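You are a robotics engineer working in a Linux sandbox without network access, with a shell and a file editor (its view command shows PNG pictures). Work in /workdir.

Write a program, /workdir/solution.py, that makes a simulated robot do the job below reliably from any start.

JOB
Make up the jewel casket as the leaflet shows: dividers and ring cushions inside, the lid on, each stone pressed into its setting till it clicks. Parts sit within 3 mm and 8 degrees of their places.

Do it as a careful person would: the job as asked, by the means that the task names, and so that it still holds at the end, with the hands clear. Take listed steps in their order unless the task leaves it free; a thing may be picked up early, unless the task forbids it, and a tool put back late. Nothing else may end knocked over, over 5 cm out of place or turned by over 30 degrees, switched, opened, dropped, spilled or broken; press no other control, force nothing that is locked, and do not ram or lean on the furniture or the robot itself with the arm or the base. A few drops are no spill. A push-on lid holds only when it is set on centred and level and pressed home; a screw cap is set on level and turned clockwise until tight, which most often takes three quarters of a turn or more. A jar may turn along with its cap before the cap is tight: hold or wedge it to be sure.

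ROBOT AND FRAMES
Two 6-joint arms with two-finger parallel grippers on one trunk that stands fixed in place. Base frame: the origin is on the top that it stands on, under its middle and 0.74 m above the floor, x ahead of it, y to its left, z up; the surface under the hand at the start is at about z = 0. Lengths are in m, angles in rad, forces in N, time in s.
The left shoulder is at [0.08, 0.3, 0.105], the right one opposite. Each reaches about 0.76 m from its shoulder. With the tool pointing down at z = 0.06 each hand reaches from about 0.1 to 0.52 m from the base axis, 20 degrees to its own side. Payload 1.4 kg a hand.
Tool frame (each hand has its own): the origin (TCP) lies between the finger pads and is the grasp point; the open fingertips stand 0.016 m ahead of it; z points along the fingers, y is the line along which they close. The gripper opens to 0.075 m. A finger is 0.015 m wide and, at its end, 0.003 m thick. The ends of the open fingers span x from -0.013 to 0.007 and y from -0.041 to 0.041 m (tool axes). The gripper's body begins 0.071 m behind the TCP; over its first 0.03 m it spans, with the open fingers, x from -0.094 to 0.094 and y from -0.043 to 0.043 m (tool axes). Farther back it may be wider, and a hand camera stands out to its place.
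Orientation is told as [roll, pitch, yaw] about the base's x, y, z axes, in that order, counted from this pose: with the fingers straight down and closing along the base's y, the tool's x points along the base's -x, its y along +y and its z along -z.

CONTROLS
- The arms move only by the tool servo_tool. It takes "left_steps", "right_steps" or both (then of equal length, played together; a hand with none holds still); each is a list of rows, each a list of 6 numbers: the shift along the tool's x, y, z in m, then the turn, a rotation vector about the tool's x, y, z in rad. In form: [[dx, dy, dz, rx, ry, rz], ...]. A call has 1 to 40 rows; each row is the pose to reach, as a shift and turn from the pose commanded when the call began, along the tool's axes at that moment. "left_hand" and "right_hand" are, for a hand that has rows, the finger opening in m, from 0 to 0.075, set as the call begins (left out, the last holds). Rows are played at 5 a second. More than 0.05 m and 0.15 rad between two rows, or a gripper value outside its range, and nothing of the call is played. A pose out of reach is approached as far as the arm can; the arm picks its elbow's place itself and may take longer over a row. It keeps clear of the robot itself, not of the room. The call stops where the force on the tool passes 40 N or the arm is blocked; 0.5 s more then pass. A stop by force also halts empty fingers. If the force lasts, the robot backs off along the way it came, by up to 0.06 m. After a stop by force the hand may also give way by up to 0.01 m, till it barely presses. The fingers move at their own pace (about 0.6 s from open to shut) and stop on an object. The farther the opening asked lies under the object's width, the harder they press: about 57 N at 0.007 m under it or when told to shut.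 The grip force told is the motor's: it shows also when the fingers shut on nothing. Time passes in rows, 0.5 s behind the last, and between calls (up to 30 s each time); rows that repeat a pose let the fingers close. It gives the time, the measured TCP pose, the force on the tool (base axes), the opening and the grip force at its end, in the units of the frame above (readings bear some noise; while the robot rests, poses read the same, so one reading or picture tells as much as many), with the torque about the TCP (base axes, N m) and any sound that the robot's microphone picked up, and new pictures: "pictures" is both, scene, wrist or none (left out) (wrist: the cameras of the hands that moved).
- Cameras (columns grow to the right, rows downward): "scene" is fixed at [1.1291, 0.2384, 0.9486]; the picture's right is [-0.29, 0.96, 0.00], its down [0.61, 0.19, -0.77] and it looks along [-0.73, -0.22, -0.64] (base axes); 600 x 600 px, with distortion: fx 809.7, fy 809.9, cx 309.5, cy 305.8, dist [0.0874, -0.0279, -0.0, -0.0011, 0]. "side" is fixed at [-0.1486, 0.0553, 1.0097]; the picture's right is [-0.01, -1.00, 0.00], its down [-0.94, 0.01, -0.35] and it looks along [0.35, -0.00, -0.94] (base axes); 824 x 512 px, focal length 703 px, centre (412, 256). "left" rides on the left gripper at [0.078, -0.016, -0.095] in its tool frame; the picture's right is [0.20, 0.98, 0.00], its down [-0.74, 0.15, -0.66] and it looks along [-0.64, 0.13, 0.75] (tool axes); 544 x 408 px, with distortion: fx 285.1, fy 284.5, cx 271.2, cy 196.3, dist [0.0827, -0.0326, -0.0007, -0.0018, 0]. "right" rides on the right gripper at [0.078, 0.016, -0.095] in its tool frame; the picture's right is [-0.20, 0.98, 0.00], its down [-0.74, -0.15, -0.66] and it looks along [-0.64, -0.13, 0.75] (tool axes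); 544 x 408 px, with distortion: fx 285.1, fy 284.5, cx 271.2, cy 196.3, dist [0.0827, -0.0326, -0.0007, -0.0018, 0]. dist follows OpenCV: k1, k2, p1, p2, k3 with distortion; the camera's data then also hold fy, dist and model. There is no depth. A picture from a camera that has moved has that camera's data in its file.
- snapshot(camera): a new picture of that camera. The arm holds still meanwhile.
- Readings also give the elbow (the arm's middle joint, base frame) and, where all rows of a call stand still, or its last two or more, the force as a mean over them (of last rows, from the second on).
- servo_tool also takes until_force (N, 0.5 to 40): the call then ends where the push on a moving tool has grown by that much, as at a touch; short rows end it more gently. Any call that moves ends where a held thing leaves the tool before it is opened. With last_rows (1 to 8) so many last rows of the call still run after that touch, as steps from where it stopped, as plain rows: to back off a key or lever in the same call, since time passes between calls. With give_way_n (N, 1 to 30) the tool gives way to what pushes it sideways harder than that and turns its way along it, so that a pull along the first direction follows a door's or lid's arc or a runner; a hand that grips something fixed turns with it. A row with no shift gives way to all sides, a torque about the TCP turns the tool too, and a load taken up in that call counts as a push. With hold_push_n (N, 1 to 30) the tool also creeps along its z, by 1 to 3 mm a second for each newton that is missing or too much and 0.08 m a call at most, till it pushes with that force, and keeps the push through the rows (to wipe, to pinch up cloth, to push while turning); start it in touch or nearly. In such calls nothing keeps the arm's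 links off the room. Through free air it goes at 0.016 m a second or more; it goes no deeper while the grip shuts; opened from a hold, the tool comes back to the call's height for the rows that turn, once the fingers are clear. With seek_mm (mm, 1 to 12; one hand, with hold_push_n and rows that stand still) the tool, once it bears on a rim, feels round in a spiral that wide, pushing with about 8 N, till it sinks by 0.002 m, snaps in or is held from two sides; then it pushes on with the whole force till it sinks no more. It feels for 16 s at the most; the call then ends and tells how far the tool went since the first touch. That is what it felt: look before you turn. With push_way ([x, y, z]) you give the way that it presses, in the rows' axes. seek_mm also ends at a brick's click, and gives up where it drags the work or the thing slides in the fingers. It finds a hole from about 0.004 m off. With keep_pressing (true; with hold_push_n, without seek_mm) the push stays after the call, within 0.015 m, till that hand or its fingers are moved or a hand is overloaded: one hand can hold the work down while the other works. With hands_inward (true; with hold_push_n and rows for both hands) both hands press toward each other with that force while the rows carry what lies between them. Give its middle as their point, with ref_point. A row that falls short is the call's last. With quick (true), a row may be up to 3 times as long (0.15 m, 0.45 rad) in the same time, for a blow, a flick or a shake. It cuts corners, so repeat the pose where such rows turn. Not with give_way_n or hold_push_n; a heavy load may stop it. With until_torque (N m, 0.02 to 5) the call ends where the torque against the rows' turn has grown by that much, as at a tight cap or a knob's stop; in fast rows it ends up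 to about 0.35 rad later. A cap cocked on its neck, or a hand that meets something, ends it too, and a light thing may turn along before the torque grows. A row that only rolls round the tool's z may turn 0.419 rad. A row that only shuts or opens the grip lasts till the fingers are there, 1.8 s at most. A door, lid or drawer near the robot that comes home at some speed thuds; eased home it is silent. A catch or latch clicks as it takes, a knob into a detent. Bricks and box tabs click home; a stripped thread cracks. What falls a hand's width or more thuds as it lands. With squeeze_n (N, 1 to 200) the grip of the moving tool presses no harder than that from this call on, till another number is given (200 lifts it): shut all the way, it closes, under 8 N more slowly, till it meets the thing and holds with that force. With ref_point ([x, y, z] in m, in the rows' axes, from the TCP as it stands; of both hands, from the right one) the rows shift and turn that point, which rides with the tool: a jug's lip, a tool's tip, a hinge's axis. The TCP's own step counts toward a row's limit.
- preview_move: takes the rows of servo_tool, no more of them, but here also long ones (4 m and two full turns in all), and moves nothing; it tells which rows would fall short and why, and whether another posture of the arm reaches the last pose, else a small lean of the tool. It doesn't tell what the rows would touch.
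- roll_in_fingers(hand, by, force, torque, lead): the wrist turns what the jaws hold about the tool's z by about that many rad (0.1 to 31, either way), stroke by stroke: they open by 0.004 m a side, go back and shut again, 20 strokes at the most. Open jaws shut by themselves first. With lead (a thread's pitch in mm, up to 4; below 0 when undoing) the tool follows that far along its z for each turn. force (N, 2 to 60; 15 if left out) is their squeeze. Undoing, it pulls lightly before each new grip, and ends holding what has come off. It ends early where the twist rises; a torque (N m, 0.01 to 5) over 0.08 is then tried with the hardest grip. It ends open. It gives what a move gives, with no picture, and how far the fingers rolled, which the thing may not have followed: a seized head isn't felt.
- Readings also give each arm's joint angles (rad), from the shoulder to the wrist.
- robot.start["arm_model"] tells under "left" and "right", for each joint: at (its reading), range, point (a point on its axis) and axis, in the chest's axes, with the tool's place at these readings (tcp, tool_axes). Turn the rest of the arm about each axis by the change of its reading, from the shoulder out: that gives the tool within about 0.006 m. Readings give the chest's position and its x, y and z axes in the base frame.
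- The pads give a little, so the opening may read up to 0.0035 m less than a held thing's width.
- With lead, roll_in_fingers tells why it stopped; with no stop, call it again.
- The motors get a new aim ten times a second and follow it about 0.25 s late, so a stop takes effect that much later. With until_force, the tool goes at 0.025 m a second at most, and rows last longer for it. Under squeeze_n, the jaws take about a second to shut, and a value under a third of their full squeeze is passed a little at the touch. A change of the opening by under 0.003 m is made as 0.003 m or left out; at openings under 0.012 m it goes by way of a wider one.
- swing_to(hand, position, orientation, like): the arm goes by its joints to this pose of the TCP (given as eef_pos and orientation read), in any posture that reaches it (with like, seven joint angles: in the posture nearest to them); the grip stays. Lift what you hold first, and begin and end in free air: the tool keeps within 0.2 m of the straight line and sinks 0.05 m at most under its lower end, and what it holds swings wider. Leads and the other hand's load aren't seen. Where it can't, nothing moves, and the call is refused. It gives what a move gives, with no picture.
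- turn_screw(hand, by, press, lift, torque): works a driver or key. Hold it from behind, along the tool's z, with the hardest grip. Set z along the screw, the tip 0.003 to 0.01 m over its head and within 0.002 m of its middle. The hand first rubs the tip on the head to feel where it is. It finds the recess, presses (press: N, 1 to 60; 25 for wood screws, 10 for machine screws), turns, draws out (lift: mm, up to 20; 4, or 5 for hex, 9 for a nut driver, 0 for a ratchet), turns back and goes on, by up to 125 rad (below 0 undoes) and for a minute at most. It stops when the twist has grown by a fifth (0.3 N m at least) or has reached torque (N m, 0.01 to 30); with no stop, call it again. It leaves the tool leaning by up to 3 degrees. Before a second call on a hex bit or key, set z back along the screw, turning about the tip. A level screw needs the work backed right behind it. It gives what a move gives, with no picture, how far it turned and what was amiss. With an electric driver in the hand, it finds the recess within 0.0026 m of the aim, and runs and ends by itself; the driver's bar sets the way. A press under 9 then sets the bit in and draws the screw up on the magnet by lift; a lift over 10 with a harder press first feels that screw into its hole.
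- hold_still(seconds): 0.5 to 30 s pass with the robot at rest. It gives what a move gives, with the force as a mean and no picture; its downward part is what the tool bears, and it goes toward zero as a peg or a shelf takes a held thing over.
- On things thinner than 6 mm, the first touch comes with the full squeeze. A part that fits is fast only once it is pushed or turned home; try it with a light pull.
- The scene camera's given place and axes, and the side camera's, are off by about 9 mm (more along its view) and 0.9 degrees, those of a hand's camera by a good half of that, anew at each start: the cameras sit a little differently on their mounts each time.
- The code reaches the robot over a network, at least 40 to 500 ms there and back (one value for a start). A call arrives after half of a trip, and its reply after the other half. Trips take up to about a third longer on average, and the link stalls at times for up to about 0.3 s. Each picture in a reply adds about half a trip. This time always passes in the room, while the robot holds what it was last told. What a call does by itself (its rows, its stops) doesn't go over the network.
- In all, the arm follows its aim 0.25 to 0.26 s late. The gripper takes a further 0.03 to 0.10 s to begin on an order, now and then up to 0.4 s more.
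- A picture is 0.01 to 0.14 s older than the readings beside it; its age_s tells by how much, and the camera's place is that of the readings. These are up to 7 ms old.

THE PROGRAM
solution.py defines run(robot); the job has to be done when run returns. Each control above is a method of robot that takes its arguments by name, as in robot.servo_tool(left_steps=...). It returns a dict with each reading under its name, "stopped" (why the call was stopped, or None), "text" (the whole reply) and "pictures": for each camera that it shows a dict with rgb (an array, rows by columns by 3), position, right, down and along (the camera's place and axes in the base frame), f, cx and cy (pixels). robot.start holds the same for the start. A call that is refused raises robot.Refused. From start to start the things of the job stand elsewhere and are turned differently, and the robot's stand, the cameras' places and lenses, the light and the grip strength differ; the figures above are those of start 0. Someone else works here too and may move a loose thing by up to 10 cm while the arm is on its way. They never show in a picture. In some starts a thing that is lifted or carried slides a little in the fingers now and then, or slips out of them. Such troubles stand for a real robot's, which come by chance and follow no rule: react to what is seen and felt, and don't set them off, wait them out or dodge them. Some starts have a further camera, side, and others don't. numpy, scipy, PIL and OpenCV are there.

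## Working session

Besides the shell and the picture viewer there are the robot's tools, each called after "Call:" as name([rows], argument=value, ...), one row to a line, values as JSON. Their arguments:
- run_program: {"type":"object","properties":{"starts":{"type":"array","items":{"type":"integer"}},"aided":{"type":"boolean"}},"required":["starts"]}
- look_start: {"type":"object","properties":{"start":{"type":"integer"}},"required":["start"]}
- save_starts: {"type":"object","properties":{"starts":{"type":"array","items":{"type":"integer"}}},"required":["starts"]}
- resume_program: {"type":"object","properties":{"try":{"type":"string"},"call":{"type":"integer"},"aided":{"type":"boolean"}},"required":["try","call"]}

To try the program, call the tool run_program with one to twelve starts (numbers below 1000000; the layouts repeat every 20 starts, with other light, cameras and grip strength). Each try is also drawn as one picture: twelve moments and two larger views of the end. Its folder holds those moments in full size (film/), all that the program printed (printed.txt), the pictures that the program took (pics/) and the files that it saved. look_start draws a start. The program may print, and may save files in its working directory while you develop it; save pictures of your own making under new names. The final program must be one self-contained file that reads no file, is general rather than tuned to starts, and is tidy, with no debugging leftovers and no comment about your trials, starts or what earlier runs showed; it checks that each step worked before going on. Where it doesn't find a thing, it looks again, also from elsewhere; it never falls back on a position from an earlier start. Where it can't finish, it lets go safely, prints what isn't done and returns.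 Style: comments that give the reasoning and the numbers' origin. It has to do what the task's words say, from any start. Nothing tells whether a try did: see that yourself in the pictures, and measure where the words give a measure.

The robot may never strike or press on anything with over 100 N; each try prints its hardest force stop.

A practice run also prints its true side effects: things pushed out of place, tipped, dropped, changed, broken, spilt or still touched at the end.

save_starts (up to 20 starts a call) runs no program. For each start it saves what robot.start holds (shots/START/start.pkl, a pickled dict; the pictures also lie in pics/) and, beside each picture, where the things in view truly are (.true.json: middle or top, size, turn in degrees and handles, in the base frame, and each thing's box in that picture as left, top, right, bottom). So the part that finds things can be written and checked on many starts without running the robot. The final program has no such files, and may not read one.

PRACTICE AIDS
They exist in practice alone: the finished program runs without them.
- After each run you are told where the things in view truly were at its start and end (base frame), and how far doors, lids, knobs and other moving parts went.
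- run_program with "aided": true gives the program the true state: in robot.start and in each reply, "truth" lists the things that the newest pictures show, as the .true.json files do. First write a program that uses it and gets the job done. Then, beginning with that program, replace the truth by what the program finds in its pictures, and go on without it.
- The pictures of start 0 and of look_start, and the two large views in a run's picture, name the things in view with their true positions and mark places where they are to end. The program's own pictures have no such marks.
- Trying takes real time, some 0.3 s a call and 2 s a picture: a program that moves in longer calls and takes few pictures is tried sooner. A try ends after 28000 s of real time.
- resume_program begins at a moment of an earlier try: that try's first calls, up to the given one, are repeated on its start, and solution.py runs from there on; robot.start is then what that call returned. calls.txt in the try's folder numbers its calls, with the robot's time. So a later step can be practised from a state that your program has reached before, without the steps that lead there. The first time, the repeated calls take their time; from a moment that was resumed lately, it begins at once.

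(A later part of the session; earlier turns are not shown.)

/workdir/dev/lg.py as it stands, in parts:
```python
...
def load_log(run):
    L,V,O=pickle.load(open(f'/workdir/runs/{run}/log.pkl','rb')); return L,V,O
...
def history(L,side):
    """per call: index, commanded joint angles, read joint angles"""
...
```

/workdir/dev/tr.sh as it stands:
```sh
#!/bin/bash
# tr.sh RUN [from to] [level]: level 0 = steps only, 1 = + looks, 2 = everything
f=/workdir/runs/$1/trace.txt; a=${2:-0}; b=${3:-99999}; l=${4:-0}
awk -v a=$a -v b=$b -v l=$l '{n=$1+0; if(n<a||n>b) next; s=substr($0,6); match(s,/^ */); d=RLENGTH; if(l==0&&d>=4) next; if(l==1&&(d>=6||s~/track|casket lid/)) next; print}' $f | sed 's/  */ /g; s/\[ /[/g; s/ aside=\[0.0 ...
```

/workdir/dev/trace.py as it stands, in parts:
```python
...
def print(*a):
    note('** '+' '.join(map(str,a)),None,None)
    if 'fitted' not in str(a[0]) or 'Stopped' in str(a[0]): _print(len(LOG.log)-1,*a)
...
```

```bash
cd /workdir && bash dev/tr.sh 022_start56 205 290 2 | grep -v "gap want\|track\|mount"
```

```text
 205 lower l d[0.6 0.2 5.0] r[-0.3 -0.4 -0.1] F[1.2 -4.0 4.8] sunk=-1.2
 206 lower l d[0.4 -0.2 4.4] r[0.0 -0.1 -0.1] F[-1.4 2.6 1.5] sunk=-0.6
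 207 lower l d[0.1 -0.2 4.0] r[0.0 0.0 -0.1] F[0.1 -2.1 6.1] sunk=-0.2
 208 lower l d[0.2 -0.1 4.0] r[-0.0 -0.0 -0.1] F[-0.4 -1.8 7.2] sunk=-0.2
 208 touch l d[0.2 -0.1 -1.0] r[-0.0 -0.0 -0.1] at[-12 21 52] across=0.86 excess=-1.0
 210 ** short divider: fitted
 210 take kind=short divider at=[9.3 190.5 22.9]
 210 pick r d[-73.0 -491.7 97.7] r[-0.4 -1.9 -34.0] at[-52 -301 162] est[9.3 190.5 22.9] y-180 t0 true[10 190 23] y0 t0 score=3.31 lean=0 gap=19.0
 218 casket lid=False n=0 share=0.0 at=[-0.3 0.2 0.0 0.0 0.0 -0.0]
 218 pick l d[-39.2 307.0 94.9] r[0.6 0.5 34.1] at[-17 498 159] est[10.4 191.4 22.9] y-180 t0 true[10 190 23] y0 t0 score=3.31 lean=0 gap=19.0
 225 casket lid=False n=0 share=0.0 at=[-0.3 0.2 0.0 0.0 0.0 -0.0]
 225 locate kind=short divider tilt=0.0 n=129 share=0.84 q=0.76
 225 pick l d[0.7 0.7 -0.8] r[0.1 0.1 0.2] at[23 191 64] est[9.8 190.3 22.9] y180 t0 true[10 190 23] y0 t0 score=3.38 lean=0 gap=19.0
 227 lower l d[-0.2 0.1 9.3] r[-0.0 -0.1 0.0] F[0.6 -0.2 0.5] sunk=2.5
 228 lower l d[0.4 -0.7 6.1] r[-0.1 -0.2 0.0] F[-0.7 0.5 0.5] sunk=3.2
 229 lower l d[-0.5 0.1 2.8] r[0.1 0.4 0.1] F[-0.9 0.1 0.8] sunk=3.3
 230 lower l d[0.7 -0.4 1.5] r[0.0 -0.0 -0.1] F[-0.1 0.5 0.6] sunk=1.3
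 231 lower l d[-1.3 1.1 -0.8] r[0.3 0.3 -0.1] F[-0.7 1.0 -0.4] sunk=2.3
 233 closed l d[-0.6 -0.2 -0.1] r[-0.0 0.1 -0.1] at[21 190 34] gap=2.2 width=3.0
 235 casket lid=False n=0 share=0.0 at=[-0.3 0.2 0.0 0.0 0.0 -0.0]
 235 in hand n=40 share=0.77 q=0.7
 235 hold est[9.9 189.8 22.9] y180 t0 true[11 190 24] y0 t0 slid=[-0.5 0.3 -0.9 0.0 -1.3 0.0] gap=2.2
 236 put l d[31.6 212.5 12.6] r[0.9 -0.4 179.8] at[20 191 51] seat=0
 242 casket lid=False n=217 share=0.63 at=[-0.4 0.1 0.5 -0.0 0.0 0.3]
 242 in hand n=41 share=0.79 q=0.7
 242 hold est[-2.3 -21.0 85.7] y-0 t1 true[-2 -21 87] y180 t0 slid=[-0.1 -0.1 -1.9 0.2 0.1 -0.0] gap=2.2
 245 casket lid=False n=225 share=0.59 at=[0.1 0.1 0.9 -0.0 0.1 0.3]
 245 in hand n=40 share=0.77 q=0.7
 245 hold est[-1.4 -25.0 67.9] y-0 t0 true[-2 -25 68] y180 t0 slid=[-0.1 -0.1 -1.6 0.2 0.3 -0.0] gap=2.2
 246 lower l d[0.2 1.5 5.6] r[0.1 0.1 0.1] F[0.7 -3.4 0.6] sunk=6.0
 247 lower l d[0.3 -0.1 2.7] r[-0.2 -0.0 0.0] F[0.2 1.0 -0.3] sunk=2.9
 248 lower l d[0.3 0.2 1.1] r[-0.1 0.0 0.0] F[-0.1 -1.0 0.3] sunk=1.6
 249 lower l d[0.1 -0.2 0.1] r[-0.2 -0.0 0.0] F[0.1 -0.5 -0.3] sunk=1.0
 250 wall l d[-0.6 1.0 -2.0] r[0.3 0.1 -0.0] F[-0.3 -0.1 0.9]
 251 wall l d[-1.1 0.8 -2.1] r[0.3 0.0 0.0] F[-0.3 0.3 -0.4]
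 252 wall l d[-0.7 0.2 -1.5] r[0.0 -0.2 0.0] F[1.5 -4.9 0.4]
 253 wall l d[-1.4 -0.7 -1.4] r[0.0 -0.4 0.0] F[0.4 -0.4 0.4]
 254 lower l d[-2.1 -1.8 3.5] r[-1.0 -0.2 -0.3] F[-0.9 1.4 -0.8] sunk=-2.2
 255 lower l d[-0.6 -0.7 2.9] r[-0.2 0.2 -0.1] F[-0.2 2.6 -0.4] sunk=-1.6
 256 lower l d[-0.8 -0.7 2.9] r[-0.3 0.1 -0.1] F[1.0 -3.9 4.9] sunk=-1.6
 257 lower l d[-1.0 -0.6 2.8] r[-0.1 0.2 0.1] F[0.1 1.5 2.0] sunk=-1.5
 257 ** short divider: it does not clear the rim
 259 put l d[-4.0 -1.6 75.4] r[-0.6 -1.2 -0.0] at[-15 -24 115] seat=0
 263 casket lid=False n=217 share=0.63 at=[-0.5 -0.1 0.4 -0.0 0.0 0.3]
 263 in hand n=41 share=0.79 q=0.72
 263 hold est[-0.8 -20.8 79.7] y0 t1 true[-1 -21 81] y-180 t1 slid=[-0.1 -0.1 -1.8 0.2 0.2 -0.0] gap=2.2
 266 casket lid=False n=218 share=0.6 at=[-0.6 -0.1 0.5 -0.0 0.0 0.2]
 266 in hand n=40 share=0.77 q=0.7
 266 hold est[0.6 -23.0 71.2] y-0 t0 true[1 -23 72] y180 t0 slid=[-0.1 -0.1 -1.7 0.2 0.2 -0.0] gap=2.2
 267 lower l d[2.4 1.1 11.1] r[-0.2 0.4 0.1] F[1.4 -2.9 0.6] sunk=4.2
 268 lower l d[0.0 -0.1 8.9] r[-0.0 -0.1 -0.1] F[0.6 -0.3 0.9] sunk=2.2
 269 lower l d[-0.7 0.3 6.8] r[0.1 0.0 -0.1] F[-0.4 -1.8 -0.1] sunk=2.1
 270 lower l d[-0.4 0.1 5.4] r[-0.1 -0.0 0.1] F[1.6 -3.7 0.6] sunk=1.4
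 271 lower l d[0.4 -0.1 4.8] r[-0.2 -0.0 0.1] F[-0.6 4.4 -1.7] sunk=0.6
 272 lower l d[0.3 -0.8 4.6] r[-0.3 -0.1 0.2] F[-1.2 0.9 -0.7] sunk=0.2
 273 lower l d[-1.4 1.8 1.0] r[0.9 0.5 -0.0] F[-0.9 4.1 -0.1] sunk=3.6
 274 lower l d[0.2 -0.5 0.0] r[-0.0 -0.1 0.0] F[-0.7 1.9 -0.1] sunk=1.0
 275 wall l d[1.4 -0.2 0.5] r[-0.1 -0.1 -0.0] F[1.1 -2.0 0.5]
 276 wall l d[-0.8 -1.1 -0.4] r[-0.3 -0.5 -0.0] F[1.6 -1.0 -0.2]
 277 wall l d[-1.2 -0.6 0.7] r[-0.3 -0.3 -0.0] F[0.2 2.1 -0.9]
 278 wall l d[-1.4 -0.2 2.1] r[-0.1 -0.2 0.1] F[0.8 3.5 -0.8]
 279 lower l d[-3.1 -0.2 5.2] r[-0.1 0.5 -0.2] F[-1.5 4.5 -2.2] sunk=-0.4
 280 lower l d[-0.4 0.7 6.0] r[0.2 0.3 -0.1] F[-2.0 5.1 -1.4] sunk=-1.2
 281 lower l d[-0.8 1.5 4.0] r[0.5 0.4 -0.1] F[0.0 -2.9 0.6] sunk=0.8
 282 lower l d[0.9 -1.2 4.1] r[-0.1 0.1 -0.0] F[0.2 -0.5 0.8] sunk=-0.1
 283 lower l d[0.7 -0.3 3.8] r[-0.4 -0.3 0.1] F[-0.6 3.5 -1.4] sunk=0.2
 284 lower l d[0.1 1.0 3.9] r[-0.0 0.1 0.1] F[0.1 -0.8 0.9] sunk=-0.2
 285 lower l d[-0.1 0.8 3.8] r[0.1 0.0 0.2] F[0.0 1.3 -0.3] sunk=-0.1
 285 ** short divider: it does not clear the rim
 287 put l d[-2.4 -1.1 79.4] r[-0.5 -1.2 0.1] at[-14 -23 118] seat=0
```

```bash
cd /workdir && bash dev/tr.sh 022_start56 290 470 2 | grep -v "gap want\|track\|mount\|in hand\|casket lid" | cut -c1-130
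```

```text
 291 hold est[-0.6 -20.9 79.2] y0 t1 true[-1 -21 80] y-180 t1 slid=[-0.1 -0.1 -1.8 0.2 0.2 -0.0] gap=2.2
 294 hold est[0.7 -21.3 73.1] y0 t0 true[0 -21 74] y-180 t1 slid=[-0.1 -0.1 -1.8 0.2 0.0 -0.0] gap=2.2
 295 lower l d[1.9 0.8 14.0] r[0.1 0.2 -0.0] F[0.9 -1.8 1.2] sunk=3.2
 296 lower l d[-0.8 -0.2 11.8] r[-0.0 0.1 -0.0] F[0.2 -2.7 0.5] sunk=2.2
 297 lower l d[-0.5 -0.8 10.0] r[-0.1 0.1 -0.1] F[0.0 2.4 -0.8] sunk=1.8
 298 lower l d[0.7 0.0 7.2] r[-0.0 -0.3 -0.0] F[1.0 -2.8 -0.2] sunk=2.9
 299 lower l d[0.2 0.3 5.0] r[0.1 -0.3 0.0] F[-0.2 -1.2 -0.8] sunk=2.2
 300 lower l d[-0.3 -0.5 4.8] r[-0.3 0.0 0.1] F[0.0 2.5 -1.1] sunk=0.2
 301 lower l d[-0.6 0.4 3.3] r[-0.1 0.1 0.0] F[0.3 -1.5 1.1] sunk=1.5
 302 lower l d[-0.6 1.2 2.5] r[0.2 -0.2 0.1] F[-1.2 3.6 -1.5] sunk=0.8
 303 lower l d[-0.2 -0.4 4.4] r[-0.2 0.0 0.0] F[-1.0 4.2 -1.7] sunk=-1.9
 304 lower l d[-0.3 -0.6 4.7] r[-0.3 0.0 0.0] F[-0.7 2.9 -1.8] sunk=-2.2
 305 lower l d[-1.7 2.6 2.3] r[1.0 0.4 0.1] F[-0.6 3.2 -1.3] sunk=0.2
 306 lower l d[-0.2 -0.2 -1.3] r[0.3 -0.0 0.1] F[-0.7 2.0 -0.4] sunk=3.6
 307 wall l d[2.2 -1.6 1.8] r[-0.4 -0.3 -0.1] F[1.5 -4.0 0.7]
 308 wall l d[-0.6 -1.5 0.1] r[-0.4 -0.3 -0.2] F[0.7 -2.3 1.2]
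 309 wall l d[-1.2 -0.6 1.5] r[-0.4 -0.2 0.4] F[1.2 1.7 -1.1]
 310 wall l d[-1.7 -0.6 2.2] r[-0.1 -0.4 0.2] F[1.7 1.2 0.0]
 311 lower l d[-4.6 0.1 7.9] r[-0.2 0.2 -0.5] F[0.4 -3.5 0.2] sunk=-3.0
 312 lower l d[-0.3 0.8 9.3] r[0.3 0.5 -0.3] F[-1.1 6.0 -2.0] sunk=-4.3
 313 lower l d[0.2 1.1 8.1] r[0.4 0.5 0.1] F[0.0 -1.6 1.3] sunk=-3.1
 314 lower l d[0.2 1.9 4.3] r[0.7 0.3 0.0] F[0.4 -0.3 0.6] sunk=0.7
 315 lower l d[1.5 0.3 3.7] r[-0.3 -0.2 0.0] F[0.0 2.2 -1.5] sunk=0.6
 316 lower l d[1.5 -1.9 3.8] r[-0.8 -0.3 0.1] F[-0.2 -0.1 1.2] sunk=-0.1
 317 lower l d[0.8 -1.3 2.4] r[-0.1 -0.0 0.1] F[0.9 -3.6 0.6] sunk=1.3
 318 lower l d[1.2 -0.3 1.8] r[0.1 -0.3 0.1] F[-0.1 1.7 -1.7] sunk=0.6
 319 lower l d[1.0 -0.2 1.7] r[0.1 -0.3 0.1] F[1.2 -0.5 0.5] sunk=0.1
 320 lower l d[0.9 -0.0 1.6] r[0.1 -0.3 -0.1] F[1.3 -0.8 -0.9] sunk=0.1
 321 lower l d[0.5 -0.1 0.6] r[-0.1 -0.1 -0.2] F[0.4 -1.6 -0.1] sunk=1.0
 322 lower l d[0.6 0.2 2.8] r[-0.1 0.0 -0.1] F[1.9 -4.0 2.3] sunk=-2.2
 323 lower l d[0.3 0.6 3.3] r[0.2 0.0 -0.1] F[0.2 1.5 -0.8] sunk=-2.7
 324 lower l d[-0.0 0.5 2.5] r[0.2 0.2 0.0] F[-0.2 3.8 -1.3] sunk=-1.9
 325 lower l d[0.1 0.2 2.6] r[0.2 0.2 0.1] F[0.0 1.0 0.1] sunk=-2.0
 325 ** short divider: it does not clear the rim
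 327 put l d[-2.3 0.8 80.0] r[-0.6 -1.2 0.1] at[-14 -21 119] seat=0
 331 hold est[-0.8 -20.6 82.3] y0 t1 true[-1 -21 83] y-180 t1 slid=[-0.1 -0.1 -1.9 0.2 0.1 -0.0] gap=2.2
 334 hold est[-0.1 -21.9 70.7] y0 t0 true[0 -22 72] y-180 t0 slid=[-0.2 -0.1 -1.7 0.2 0.0 -0.0] gap=2.2
 335 lower l d[2.6 1.6 12.4] r[-0.2 0.1 0.3] F[-1.1 3.7 -1.2] sunk=2.4
 336 lower l d[1.1 -0.5 10.9] r[-0.4 0.1 0.0] F[0.8 -0.6 0.9] sunk=1.5
 337 lower l d[0.1 -0.2 10.2] r[-0.2 -0.2 -0.1] F[0.2 0.6 1.5] sunk=0.7
 338 lower l d[0.0 0.1 10.8] r[0.1 -0.1 -0.1] F[0.2 1.9 -1.0] sunk=-0.6
 339 lower l d[0.0 0.1 10.8] r[0.1 -0.1 -0.1] F[-1.0 1.7 -0.5] sunk=-0.6
 340 lower l d[-0.3 0.7 6.8] r[0.5 0.1 -0.0] F[-1.1 4.9 -0.8] sunk=3.4
 341 lower l d[-0.6 -1.4 3.9] r[-0.1 -0.0 -0.0] F[-0.5 3.6 -1.6] sunk=2.8
 342 lower l d[-0.2 -0.2 2.0] r[-0.1 -0.0 0.0] F[0.2 -5.5 1.9] sunk=2.0
 343 lower l d[-0.2 -0.6 1.4] r[-0.1 -0.0 0.0] F[0.0 0.4 0.0] sunk=0.6
 344 lower l d[-0.3 -0.1 1.6] r[-0.0 -0.0 0.0] F[1.3 -2.0 0.3] sunk=-0.2
 345 lower l d[-0.3 0.2 0.6] r[0.1 0.1 0.0] F[-0.6 -1.0 0.3] sunk=0.8
 346 lower l d[-0.3 0.1 0.6] r[0.1 0.1 0.0] F[-0.4 0.6 -0.6] sunk=-0.0
 347 lower l d[-0.2 -0.1 0.5] r[0.0 -0.0 0.0] F[-0.5 -0.3 0.3] sunk=0.1
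 348 wall l d[1.2 0.3 0.2] r[0.1 0.0 0.1] F[-0.2 0.5 -0.1]
 349 wall l d[-0.5 0.6 -1.4] r[0.0 -0.1 -0.2] F[2.2 -2.1 0.3]
 350 wall l d[-1.0 0.1 0.5] r[-0.2 -0.2 0.1] F[-1.2 3.4 -0.9]
 351 wall l d[-1.2 -0.2 0.9] r[-0.3 -0.2 0.1] F[1.4 -0.2 -0.8]
 352 lower l d[-3.4 -1.4 6.5] r[-0.8 0.0 -0.1] F[0.1 -2.5 1.1] sunk=-2.9
 353 lower l d[0.6 1.7 6.9] r[0.3 0.2 0.1] F[-2.1 4.4 -2.1] sunk=-3.3
 354 lower l d[-0.2 1.4 5.1] r[0.5 0.2 0.0] F[1.1 -3.1 0.2] sunk=-1.5
 355 lower l d[0.0 1.1 3.6] r[0.5 0.2 0.1] F[1.3 -0.3 2.2] sunk=0.0
 355 ** short divider: it does not clear the rim
 357 put l d[-1.6 1.5 80.4] r[-0.6 -1.2 0.1] at[-13 -21 119] seat=0
 361 hold est[-1.4 -22.4 81.5] y-0 t1 true[-2 -23 82] y180 t1 slid=[-0.1 -0.1 -1.9 0.2 -0.0 -0.0] gap=2.2
 364 hold est[-1.3 -24.0 70.3] y-0 t0 true[-2 -24 71] y180 t0 slid=[-0.2 -0.1 -1.7 0.2 0.1 -0.0] gap=2.2
 365 lower l d[4.0 1.7 11.3] r[-0.1 0.2 0.5] F[1.6 -3.7 1.4] sunk=3.0
 366 lower l d[-0.3 -0.4 8.1] r[-0.0 0.2 -0.1] F[0.7 -2.4 0.4] sunk=3.2
 367 lower l d[-0.8 1.0 5.3] r[0.2 -0.2 -0.1] F[0.2 2.0 -0.2] sunk=2.8
 368 lower l d[-0.7 -0.4 4.3] r[-0.2 -0.1 -0.1] F[0.2 -1.8 -0.4] sunk=1.0
 369 lower l d[-0.8 0.2 3.3] r[-0.1 -0.1 -0.0] F[-0.6 2.5 -1.7] sunk=1.0
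 370 lower l d[-0.1 -0.5 3.7] r[-0.3 -0.1 -0.0] F[-0.2 -3.0 0.9] sunk=-0.4
 371 lower l d[-0.4 0.5 2.9] r[-0.0 0.1 0.0] F[-1.7 4.9 -1.3] sunk=0.3
 372 lower l d[-0.3 1.6 -0.2] r[0.5 0.3 0.1] F[-0.5 1.2 -0.3] sunk=3.1
 373 wall l d[2.5 -0.8 1.1] r[-0.1 -0.0 0.1] F[-0.9 1.6 -0.6]
 374 wall l d[-0.8 -0.1 -0.4] r[-0.1 -0.1 0.2] F[0.9 -3.7 0.5]
 375 wall l d[-1.1 -0.4 -0.5] r[-0.0 -0.3 0.0] F[1.1 -1.1 0.7]
 376 wall l d[-1.2 -0.5 -0.4] r[-0.0 -0.5 0.0] F[1.1 -2.5 1.5]
 377 lower l d[-0.4 -0.2 3.3] r[-0.8 -0.6 -0.3] F[-0.2 1.8 -1.0] sunk=-1.0
 378 lower l d[-0.9 1.0 3.6] r[0.2 0.7 -0.0] F[-0.7 0.4 -0.2] sunk=-1.3
 379 lower l d[-1.3 1.1 3.4] r[0.5 0.7 -0.0] F[0.9 -1.6 2.5] sunk=-1.1
 380 lower l d[-0.9 1.3 3.3] r[0.4 0.4 -0.0] F[-0.1 -0.6 3.1] sunk=-1.0
 380 ** short divider: it does not clear the rim
 382 set down l d[-36.8 -210.7 83.1] r[1.1 -0.6 -179.7] at[-16 -21 118] tilt=0 on_mat=False
 387 hold est[9.6 190.1 54.0] y180 t0 true[10 190 55] y0 t1 slid=[-0.7 0.4 -0.2 -0.1 -0.3 -0.0] gap=2.2
 389 lower l d[-0.5 -0.0 6.7] r[0.2 0.4 0.1] F[-1.1 0.9 -0.4] sunk=4.2
 390 lower l d[0.5 0.4 4.1] r[-0.2 0.1 0.3] F[0.6 -1.0 0.6] sunk=2.6
 391 lower l d[1.2 -0.1 3.7] r[-0.2 -0.1 -0.0] F[-0.4 -0.3 1.2] sunk=0.4
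 392 lower l d[0.4 0.2 1.6] r[-0.1 0.0 0.0] F[-0.6 0.6 -0.8] sunk=2.1
 393 lower l d[0.5 0.1 1.7] r[-0.1 0.0 0.0] F[0.9 0.2 -1.3] sunk=-0.1
 394 lower l d[0.3 0.1 0.4] r[-0.1 0.0 0.1] F[-0.1 0.5 -0.7] sunk=1.2
 400 take kind=short divider at=[11.1 190.5 23.1]
 400 pick l d[-1.8 0.3 -3.6] r[-0.2 0.7 0.0] at[21 191 61] est[11.1 190.5 23.1] y-180 t0 true[11 190 23] y0 t0 score=3.38 lean=0 g
 405 pick r d[-75.1 -489.9 97.8] r[-0.2 -2.2 -34.9] at[-52 -299 162] est[10.6 190.8 23.0] y-180 t0 true[11 190 23] y0 t0 score=3.2
 412 locate kind=short divider tilt=0.0 n=130 share=0.8 q=0.72
 412 pick r d[-0.7 3.7 1.3] r[2.1 -1.2 0.3] at[23 194 66] est[11.2 190.5 23.2] y-180 t0 true[11 190 23] y0 t0 score=3.33 lean=0 ga
 414 lower r d[-0.8 0.5 10.9] r[0.1 0.2 0.1] F[0.5 -0.7 0.4] sunk=0.9
 415 lower r d[0.2 -0.6 4.7] r[-0.3 0.1 -0.1] F[2.9 5.2 0.6] sunk=6.1
 416 lower r d[0.3 -0.1 3.7] r[-0.2 -0.0 -0.0] F[-0.6 -0.7 0.0] sunk=1.1
 417 lower r d[0.7 0.2 -0.8] r[-0.1 -0.0 -0.0] F[2.7 3.5 1.8] sunk=4.5
 419 closed r d[0.9 0.6 -0.9] r[0.0 0.1 -0.0] at[24 191 34] gap=2.2 width=3.0
 421 hold est[11.8 190.7 22.9] y180 t0 true[11 190 23] y0 t0 slid=[0.2 -0.2 -0.8 -0.0 -0.1 0.0] gap=2.2
 422 put r d[11.3 212.7 16.7] r[0.2 -0.2 -0.2] at[24 191 55] seat=0
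 427 hold est[1.8 -23.0 87.5] y-180 t1 true[1 -23 88] y0 t1 slid=[0.9 0.1 -1.8 -0.3 0.4 0.0] gap=2.2
 430 hold est[0.6 -23.9 67.0] y180 t0 true[0 -25 68] y0 t0 slid=[1.0 0.2 -1.7 -0.3 0.9 0.0] gap=2.2
 431 lower r d[0.3 -0.1 6.7] r[0.1 0.5 0.0] F[1.0 0.3 0.2] sunk=2.6
 432 lower r d[-0.3 -0.4 3.7] r[-0.1 0.2 0.1] F[0.9 1.0 0.5] sunk=3.0
 433 lower r d[-0.2 0.3 2.4] r[0.2 -0.2 -0.3] F[2.5 1.3 0.5] sunk=1.3
 434 lower r d[-0.8 0.4 1.8] r[-0.2 -0.3 0.1] F[-0.7 -0.5 0.6] sunk=0.6
 435 lower r d[-0.5 0.5 1.5] r[0.0 -0.3 0.0] F[1.1 1.7 0.7] sunk=0.3
 436 lower r d[-1.3 0.3 -0.4] r[-0.1 0.2 0.1] F[-1.0 0.1 -0.6] sunk=1.9
 437 wall r d[1.3 -0.2 0.0] r[-0.1 0.2 0.1] F[1.4 0.1 0.5]
 438 wall r d[0.1 -0.8 -1.3] r[0.2 -0.3 -0.3] F[2.1 0.7 0.0]
 439 wall r d[-0.6 -0.1 -0.1] r[0.1 -0.9 -0.1] F[2.4 0.0 0.8]
 440 wall r d[-0.5 -0.1 -0.3] r[-0.0 -0.5 0.0] F[1.5 1.1 0.4]
 441 lower r d[0.7 0.5 0.7] r[-0.2 0.1 0.0] F[-1.3 -0.8 -2.2] sunk=3.3
 442 lower r d[1.5 0.6 0.1] r[0.1 0.1 0.1] F[2.8 1.4 0.4] sunk=0.6
 446 lower r d[0.6 -1.2 2.1] r[0.2 0.2 0.1] F[2.1 0.2 0.4] sunk=2.2
 447 lower r d[0.4 -0.8 1.8] r[-0.1 -0.0 0.0] F[-0.2 -0.2 0.2] sunk=0.3
 448 lower r d[0.3 0.5 0.7] r[-0.1 -0.2 0.1] F[1.9 0.1 -0.2] sunk=1.1
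 449 lower r d[0.3 0.6 0.4] r[0.0 -0.2 0.1] F[1.8 -1.0 1.4] sunk=0.3
 450 lower r d[-0.3 -0.0 1.4] r[-0.3 -0.5 -0.1] F[-1.9 -0.4 0.4] sunk=4.1
 451 lower r d[0.1 -0.1 1.0] r[0.2 0.0 -0.2] F[-2.1 -1.1 0.8] sunk=0.5
 452 lower r d[-0.5 0.4 -0.9] r[-0.0 0.3 -0.0] F[-1.7 -0.7 -1.1] sunk=1.9
 453 lower r d[0.1 0.4 13.9] r[-0.1 0.3 -0.0] F[-0.5 -0.3 0.5] sunk=1.2
 454 lower r d[-0.1 0.2 12.5] r[-0.1 0.3 -0.0] F[-0.4 0.3 1.1] sunk=1.3
 455 lower r d[0.2 -0.2 8.4] r[-0.1 0.1 -0.0] F[1.6 0.3 1.4] sunk=4.1
 456 lower r d[0.0 0.0 6.3] r[0.1 -0.1 0.0] F[0.6 0.5 0.8] sunk=2.1
 457 lower r d[0.0 0.0 3.9] r[0.1 -0.1 0.0] F[0.5 0.1 0.8] sunk=2.5
 458 lower r d[0.2 0.2 2.5] r[0.1 -0.1 0.0] F[0.9 0.6 1.2] sunk=1.4
 459 lower r d[-0.1 -0.1 1.1] r[0.1 -0.1 0.0] F[-1.2 0.0 -0.5] sunk=1.4
 460 lower r d[-0.1 -0.1 0.2] r[0.1 -0.2 0.1] F[1.5 0.5 0.7] sunk=0.9
 460 in r d[-0.1 -0.1 0.2] r[0.1 -0.2 0.1] at[12 -22 38]
 469 lower r d[0.5 -0.2 16.9] r[0.0 -0.0 -0.0] F[-2.7 -1.4 -0.5] sunk=1.7
 470 lower r d[-0.3 0.6 15.7] r[0.0 -0.1 0.2] F[3.0 0.9 0.8] sunk=1.2
```

```bash
cd /workdir && cat > dev/jt.py <<'E'
import sys; sys.path.insert(0,'/workdir/dev')
from lg import *
np.set_printoptions(suppress=True,linewidth=200,precision=1,floatmode='fixed')
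L,V,O=load_log(sys.argv[1]); ch,H=history(L,sys.argv[2]); a,b=int(sys.argv[3]),int(sys.argv[4])
prev=None
for i,qc,q in H:
    if a<=i<=b:
        if prev is None: print('q',np.round(q,2).tolist(),'limits',ch.limits.tolist())
        else: print(i,'dcmd',(qc-prev[0])*1e3,'dq',(q-prev[1])*1e3,'lag',(qc-q)*1e3)
        prev=qc,q
E
python3 dev/jt.py 022_start56 left 296 316 | sed 's/  */ /g'; cat src/30_model.py | sed -n 1,120p
```

```text
q [1.31, 0.65, 1.11, 1.23, 1.65, -1.86] limits [[-2.58309, 3.01942], [-1.53589, 2.05949], [0.03491, 3.05433], [-1.53589, 1.53589], [0.03491, 3.10669], [-2.05949, 2.05949]]
297 dcmd [ -0.8 0.1 10.4 -10.5 2.6 -0.2] dq [-1.2 0.9 5.8 -8.8 -0.8 -1.3] lag [ 4.8 -14.7 20.2 -15.0 7.3 6.1]
298 dcmd [-0.3 -0.9 10.8 -7.8 3.1 0.7] dq [ -0.6 -2.5 16.9 -14.3 7.4 0.6] lag [ 5.1 -13.0 14.1 -8.5 3.0 6.2]
299 dcmd [ 0.1 1.4 6.5 -5.9 -4.1 0.4] dq [ 2.4 0.8 7.5 -6.2 0.9 2.5] lag [ 2.7 -12.4 13.1 -8.3 -2.0 4.1]
300 dcmd [-1.2 0.8 7.5 -8.3 -5.0 -1.8] dq [-2.4 -2.3 3.2 -5.6 -8.7 0.0] lag [ 3.9 -9.3 17.4 -11.0 1.7 2.3]
301 dcmd [-0.2 3.1 -4.6 6.2 1.9 -1.9] dq [ 0.6 -1.6 8.6 -4.2 0.7 -1.2] lag [ 3.1 -4.6 4.2 -0.6 2.9 1.6]
302 dcmd [-0.4 4.6 -3.6 0.9 1.5 -1.0] dq [2.6 1.4 1.8 1.3 6.9 2.4] lag [ 0.1 -1.4 -1.2 -1.0 -2.4 -1.8]
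303 dcmd [-1.9 3.3 -4.5 -1.2 -3.9 -3.0] dq [ -4.8 1.4 -10.8 3.7 -7.3 -3.6] lag [ 2.9 0.5 5.1 -5.9 1.0 -1.2]
304 dcmd [ 0.0 2.2 -7.2 8.5 1.7 -0.7] dq [ 0.3 -1.5 1.1 -1.5 -0.5 0.2] lag [ 2.6 4.1 -3.1 4.0 3.3 -2.1]
305 dcmd [-0.1 9.3 -3.8 14.0 -3.2 -0.4] dq [ 3.1 11.5 -10.2 23.8 0.3 2.8] lag [-0.5 1.9 3.3 -5.8 -0.2 -5.3]
306 dcmd [ -1.3 -7.5 19.4 -31.7 2.0 -2.6] dq [ -0.1 0.0 16.2 -30.2 5.4 -0.2] lag [-1.8 -5.7 6.4 -7.3 -3.6 -7.8]
307 dcmd [ 4.3 -16.0 13.1 -15.9 3.8 2.7] dq [ 2.2 -11.9 9.4 -12.7 1.4 -3.8] lag [ 0.3 -9.8 10.2 -10.5 -1.2 -1.2]
308 dcmd [ 7.5 -1.3 12.3 -1.3 -2.7 10.0] dq [ 6.2 -3.5 12.2 -7.8 -0.0 6.3] lag [ 1.7 -7.5 10.3 -3.9 -3.9 2.6]
309 dcmd [ 4.7 0.5 -2.1 10.8 -2.7 8.7] dq [ 0.6 -0.5 -5.4 8.0 -2.0 12.1] lag [ 5.8 -6.5 13.6 -1.2 -4.5 -0.8]
310 dcmd [ 3.7 1.3 -2.6 8.8 -1.3 -3.8] dq [ 3.0 1.8 -4.6 6.2 6.0 -1.3] lag [ 6.5 -7.1 15.6 1.4 -11.9 -3.3]
311 dcmd [-32.7 23.2 -58.7 55.5 -69.6 -35.6] dq [-24.0 11.8 -45.5 52.5 -75.3 -32.9] lag [-2.2 4.3 2.4 4.4 -6.1 -6.0]
312 dcmd [ -8.0 9.6 -25.0 16.2 4.6 -0.1] dq [-10.3 14.4 -29.7 24.7 -1.1 -7.7] lag [ 0.0 -0.6 7.1 -4.1 -0.4 1.6]
313 dcmd [ 2.4 2.3 6.0 -2.3 1.7 8.1] dq [-1.3 1.3 2.6 -3.2 -1.0 7.8] lag [ 3.8 0.5 10.4 -3.2 2.2 1.9]
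314 dcmd [ 3.8 -5.5 16.5 -19.7 7.0 2.1] dq [ 3.4 2.0 12.6 -9.4 6.9 -0.1] lag [ 4.2 -7.0 14.3 -13.5 2.3 4.1]
315 dcmd [ 2.5 -13.5 20.0 -34.0 6.2 1.8] dq [ -0.6 -14.9 27.8 -33.9 3.8 -0.2] lag [ 7.3 -5.5 6.6 -13.6 4.7 6.1]
316 dcmd [ 2.8 6.4 -5.3 5.4 -2.0 2.3] dq [ 3.2 -0.1 0.1 -9.1 -0.4 2.7] lag [7.0 1.0 1.1 1.0 3.1 5.7]


# ---------------------------------------------------------------- the arm's model

JOINTS = [0, 1, 3, 4, 5, 6]  # the readings list seven; the third does not exist on this arm
TOOL_DOWN = np.diag([-1.0, 1.0, -1.0])  # the tool's axes at roll, pitch and yaw 0


def tool_pose(position, yaw=0.0, pitch=0.0, roll=0.0):
    matrix = pose(position)
    matrix[:3, :3] = Rotation.from_euler('xyz', (roll, pitch, yaw)).as_matrix() @ TOOL_DOWN
    return matrix


class Chain:
    """An arm's nominal kinematics in the base frame, from robot.start['arm_model']."""

    def __init__(self, model, chest):
        self.axes = unit(np.array(model['axis'], float)[JOINTS])
        self.points = np.array(model['point'], float)[JOINTS] + chest
        self.zero = np.array(model['at'], float)[JOINTS]
        self.limits = np.array(model['range'], float)[JOINTS]
        self.tool = pose(np.array(model['tcp']) + chest)
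        self.tool[:3, :3] = Rotation.from_matrix(np.array(model['tool_axes']).T).as_matrix()

    def forward(self, angles):
        """The tool's pose, and each joint's axis and a point on it."""
        turns = pose(self.points, (angles - self.zero)[..., None] * self.axes) @ pose(-self.points)
        for k in range(1, 6):
            turns[..., k, :, :] = turns[..., k - 1, :, :] @ turns[..., k, :, :]
        axes = (turns[..., :3, :3] @ self.axes[..., None])[..., 0]
        points = (turns[..., :3, :3] @ self.points[..., None])[..., 0] + turns[..., :3, 3]
        return turns[..., 5, :, :] @ self.tool, axes, points

    def jacobian(self, angles):
        """The tool's pose, and how its shift and turn in the base frame follow each joint."""
        tool, axes, points = self.forward(angles)
        shifts = np.cross(axes, tool[..., None, :3, 3] - points)
        return tool, np.concatenate([shifts, axes], -1).swapaxes(-1, -2)

    def solve(self, targets, seed=None):
        """Joint angles for tool poses, elbow up and whatever the limits, and which were found."""
        shape, targets = targets.shape[:-2], targets.reshape(-1, 4, 4)
        angles = self._seed(targets) if seed is None else np.tile(seed, (len(targets), 1))
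        unsolved = np.arange(len(targets))
        for _ in range(20):
            tool, slope = self.jacobian(angles[unsolved])
            error = to_twist(targets[unsolved] @ inverse(tool))
            error[:, :3] = targets[unsolved, :3, 3] - tool[:, :3, 3]
            back = slope.swapaxes(1, 2)
            step = np.linalg.solve(back @ slope + 1e-5 * np.eye(6), back @ error[..., None])[..., 0]
            angles[unsolved] += step / np.maximum(np.abs(step).max(1, keepdims=True) / 0.4, 1)
            unsolved = unsolved[np.abs(error).max(1) > 1e-4]
            if not len(unsolved):
                break
        found = ~np.isin(np.arange(len(targets)), unsolved)
        return angles.reshape(shape + (6,)), found.reshape(shape)

    def _seed(self, targets):
        """A half-bent arm that points at the wrist's place, with the hand rolled to suit."""
        wrist = apply(targets, (-0.044, 0, -0.2)) - self.points[0]
        bearing = np.arctan2(wrist[:, 1], wrist[:, 0])
        roll = (yaw_of(targets[:, :3, :3] @ TOOL_DOWN) - bearing + np.pi) % (2 * np.pi) - np.pi
        angles = np.tile([0, 0.3, 1.6, 1.2, np.pi / 2, 0], (len(targets), 1))
        angles[:, 0] = bearing * np.sign(self.axes[0, 2])
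        angles[:, 5] = roll * np.sign(self.axes[5, 2])
        return angles

    def margin(self, angles):
        return np.minimum(angles - self.limits[:, 0], self.limits[:, 1] - angles).min(-1)

    def room(self, angles, skin, lens):
        """How far some points of the hand and its camera stay from the arm's own base plate,
        shoulder and upper arm. The robot ends a move where they would meet; the sizes are fitted
        to where preview_move says so, within about 6 mm."""
        tool, _, points = self.forward(angles)
        plate = self.points[0] * (1, 1, 0) + np.array([(0, -78, 22), (0, 78, 22)]) * MM
        shoulder, elbow = points[..., 1:2, :], points[..., 2:3, :]
        hand = apply(tool, np.vstack([skin, lens + np.array([4, 0, -15]) * MM]))
        thickness = np.r_[np.zeros(len(skin)), 19 * MM]
        return np.min([(distance_to_segment(hand, start, end) - thickness).min(-1) - radius * MM
                       for start, end, radius in ((*plate, 45), (shoulder, shoulder, 50),
                                                  (shoulder, elbow, 34))], 0)

    def apart(self, angles):
        """How much further than needed wrist and TCP stay from the other arm's first axis. The
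        robot ends a move at about 0.11 m from the upper arm that stands there."""
        tool, _, points = self.forward(angles)
        spots = np.concatenate([points[..., 3:, :], tool[..., None, :3, 3]], -2)
        return length(spots[..., :2] - self.points[0, :2] * (1, -1)).min(-1) - 0.13

    def load(self, angles):
        """The torque of the arm's own weight about each joint, from rough link masses in kg."""
        tool, axes, points = self.forward(angles)
        shoulder, elbow, pitch, yaw, roll = np.moveaxis(points, -2, 0)[1:]
        masses = [(1.15, (shoulder + elbow) / 2), (0.7, (elbow + pitch) / 2), (0.45, yaw),
                  (0.37, roll), (0.75, apply(tool, (-0.035, 0, -0.1)))]
        torque = np.zeros(np.shape(angles))
        for link, (mass, middle) in enumerate(masses, start=2):
            moment = np.cross(middle[..., None, :] - points[..., :link, :], -9.81 * mass * UP)
            torque[..., :link] += (axes[..., :link, :] * moment).sum(-1)
        return torque


class Calibration:
    """A Kalman filter for where the hand truly is, given the joint readings.

    Its 28 states are errors of: the arm's base (a twist), the joints' zeros, the hand on its
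    flange (a twist), the stiffness of four joints, and what else holds only near the present
    posture. The spreads and the two tables below come from fitting these states to views of
    the bench; they leave about 0.4 mm and 0.1 degrees.
    """

    BASE, ZEROS, FLANGE, FLEX, LOCAL = (slice(0, 6), slice(6, 12), slice(12, 18), slice(18, 22),
                                        slice(22, 28))
    FLEX_PER_NM = np.array([0, 0.07, 0.06, 0.48, 0.28, 0]) * DEG
    BACKLASH = np.array([0.1, 0.02, 0.01, 0.02, 0.05, 0.06]) * DEG
    LOCAL_SPREAD = np.array([0.08, 0.06, 0.08, 0.12, 0.12, 0.15]) * DEG

    def __init__(self, chain):
```

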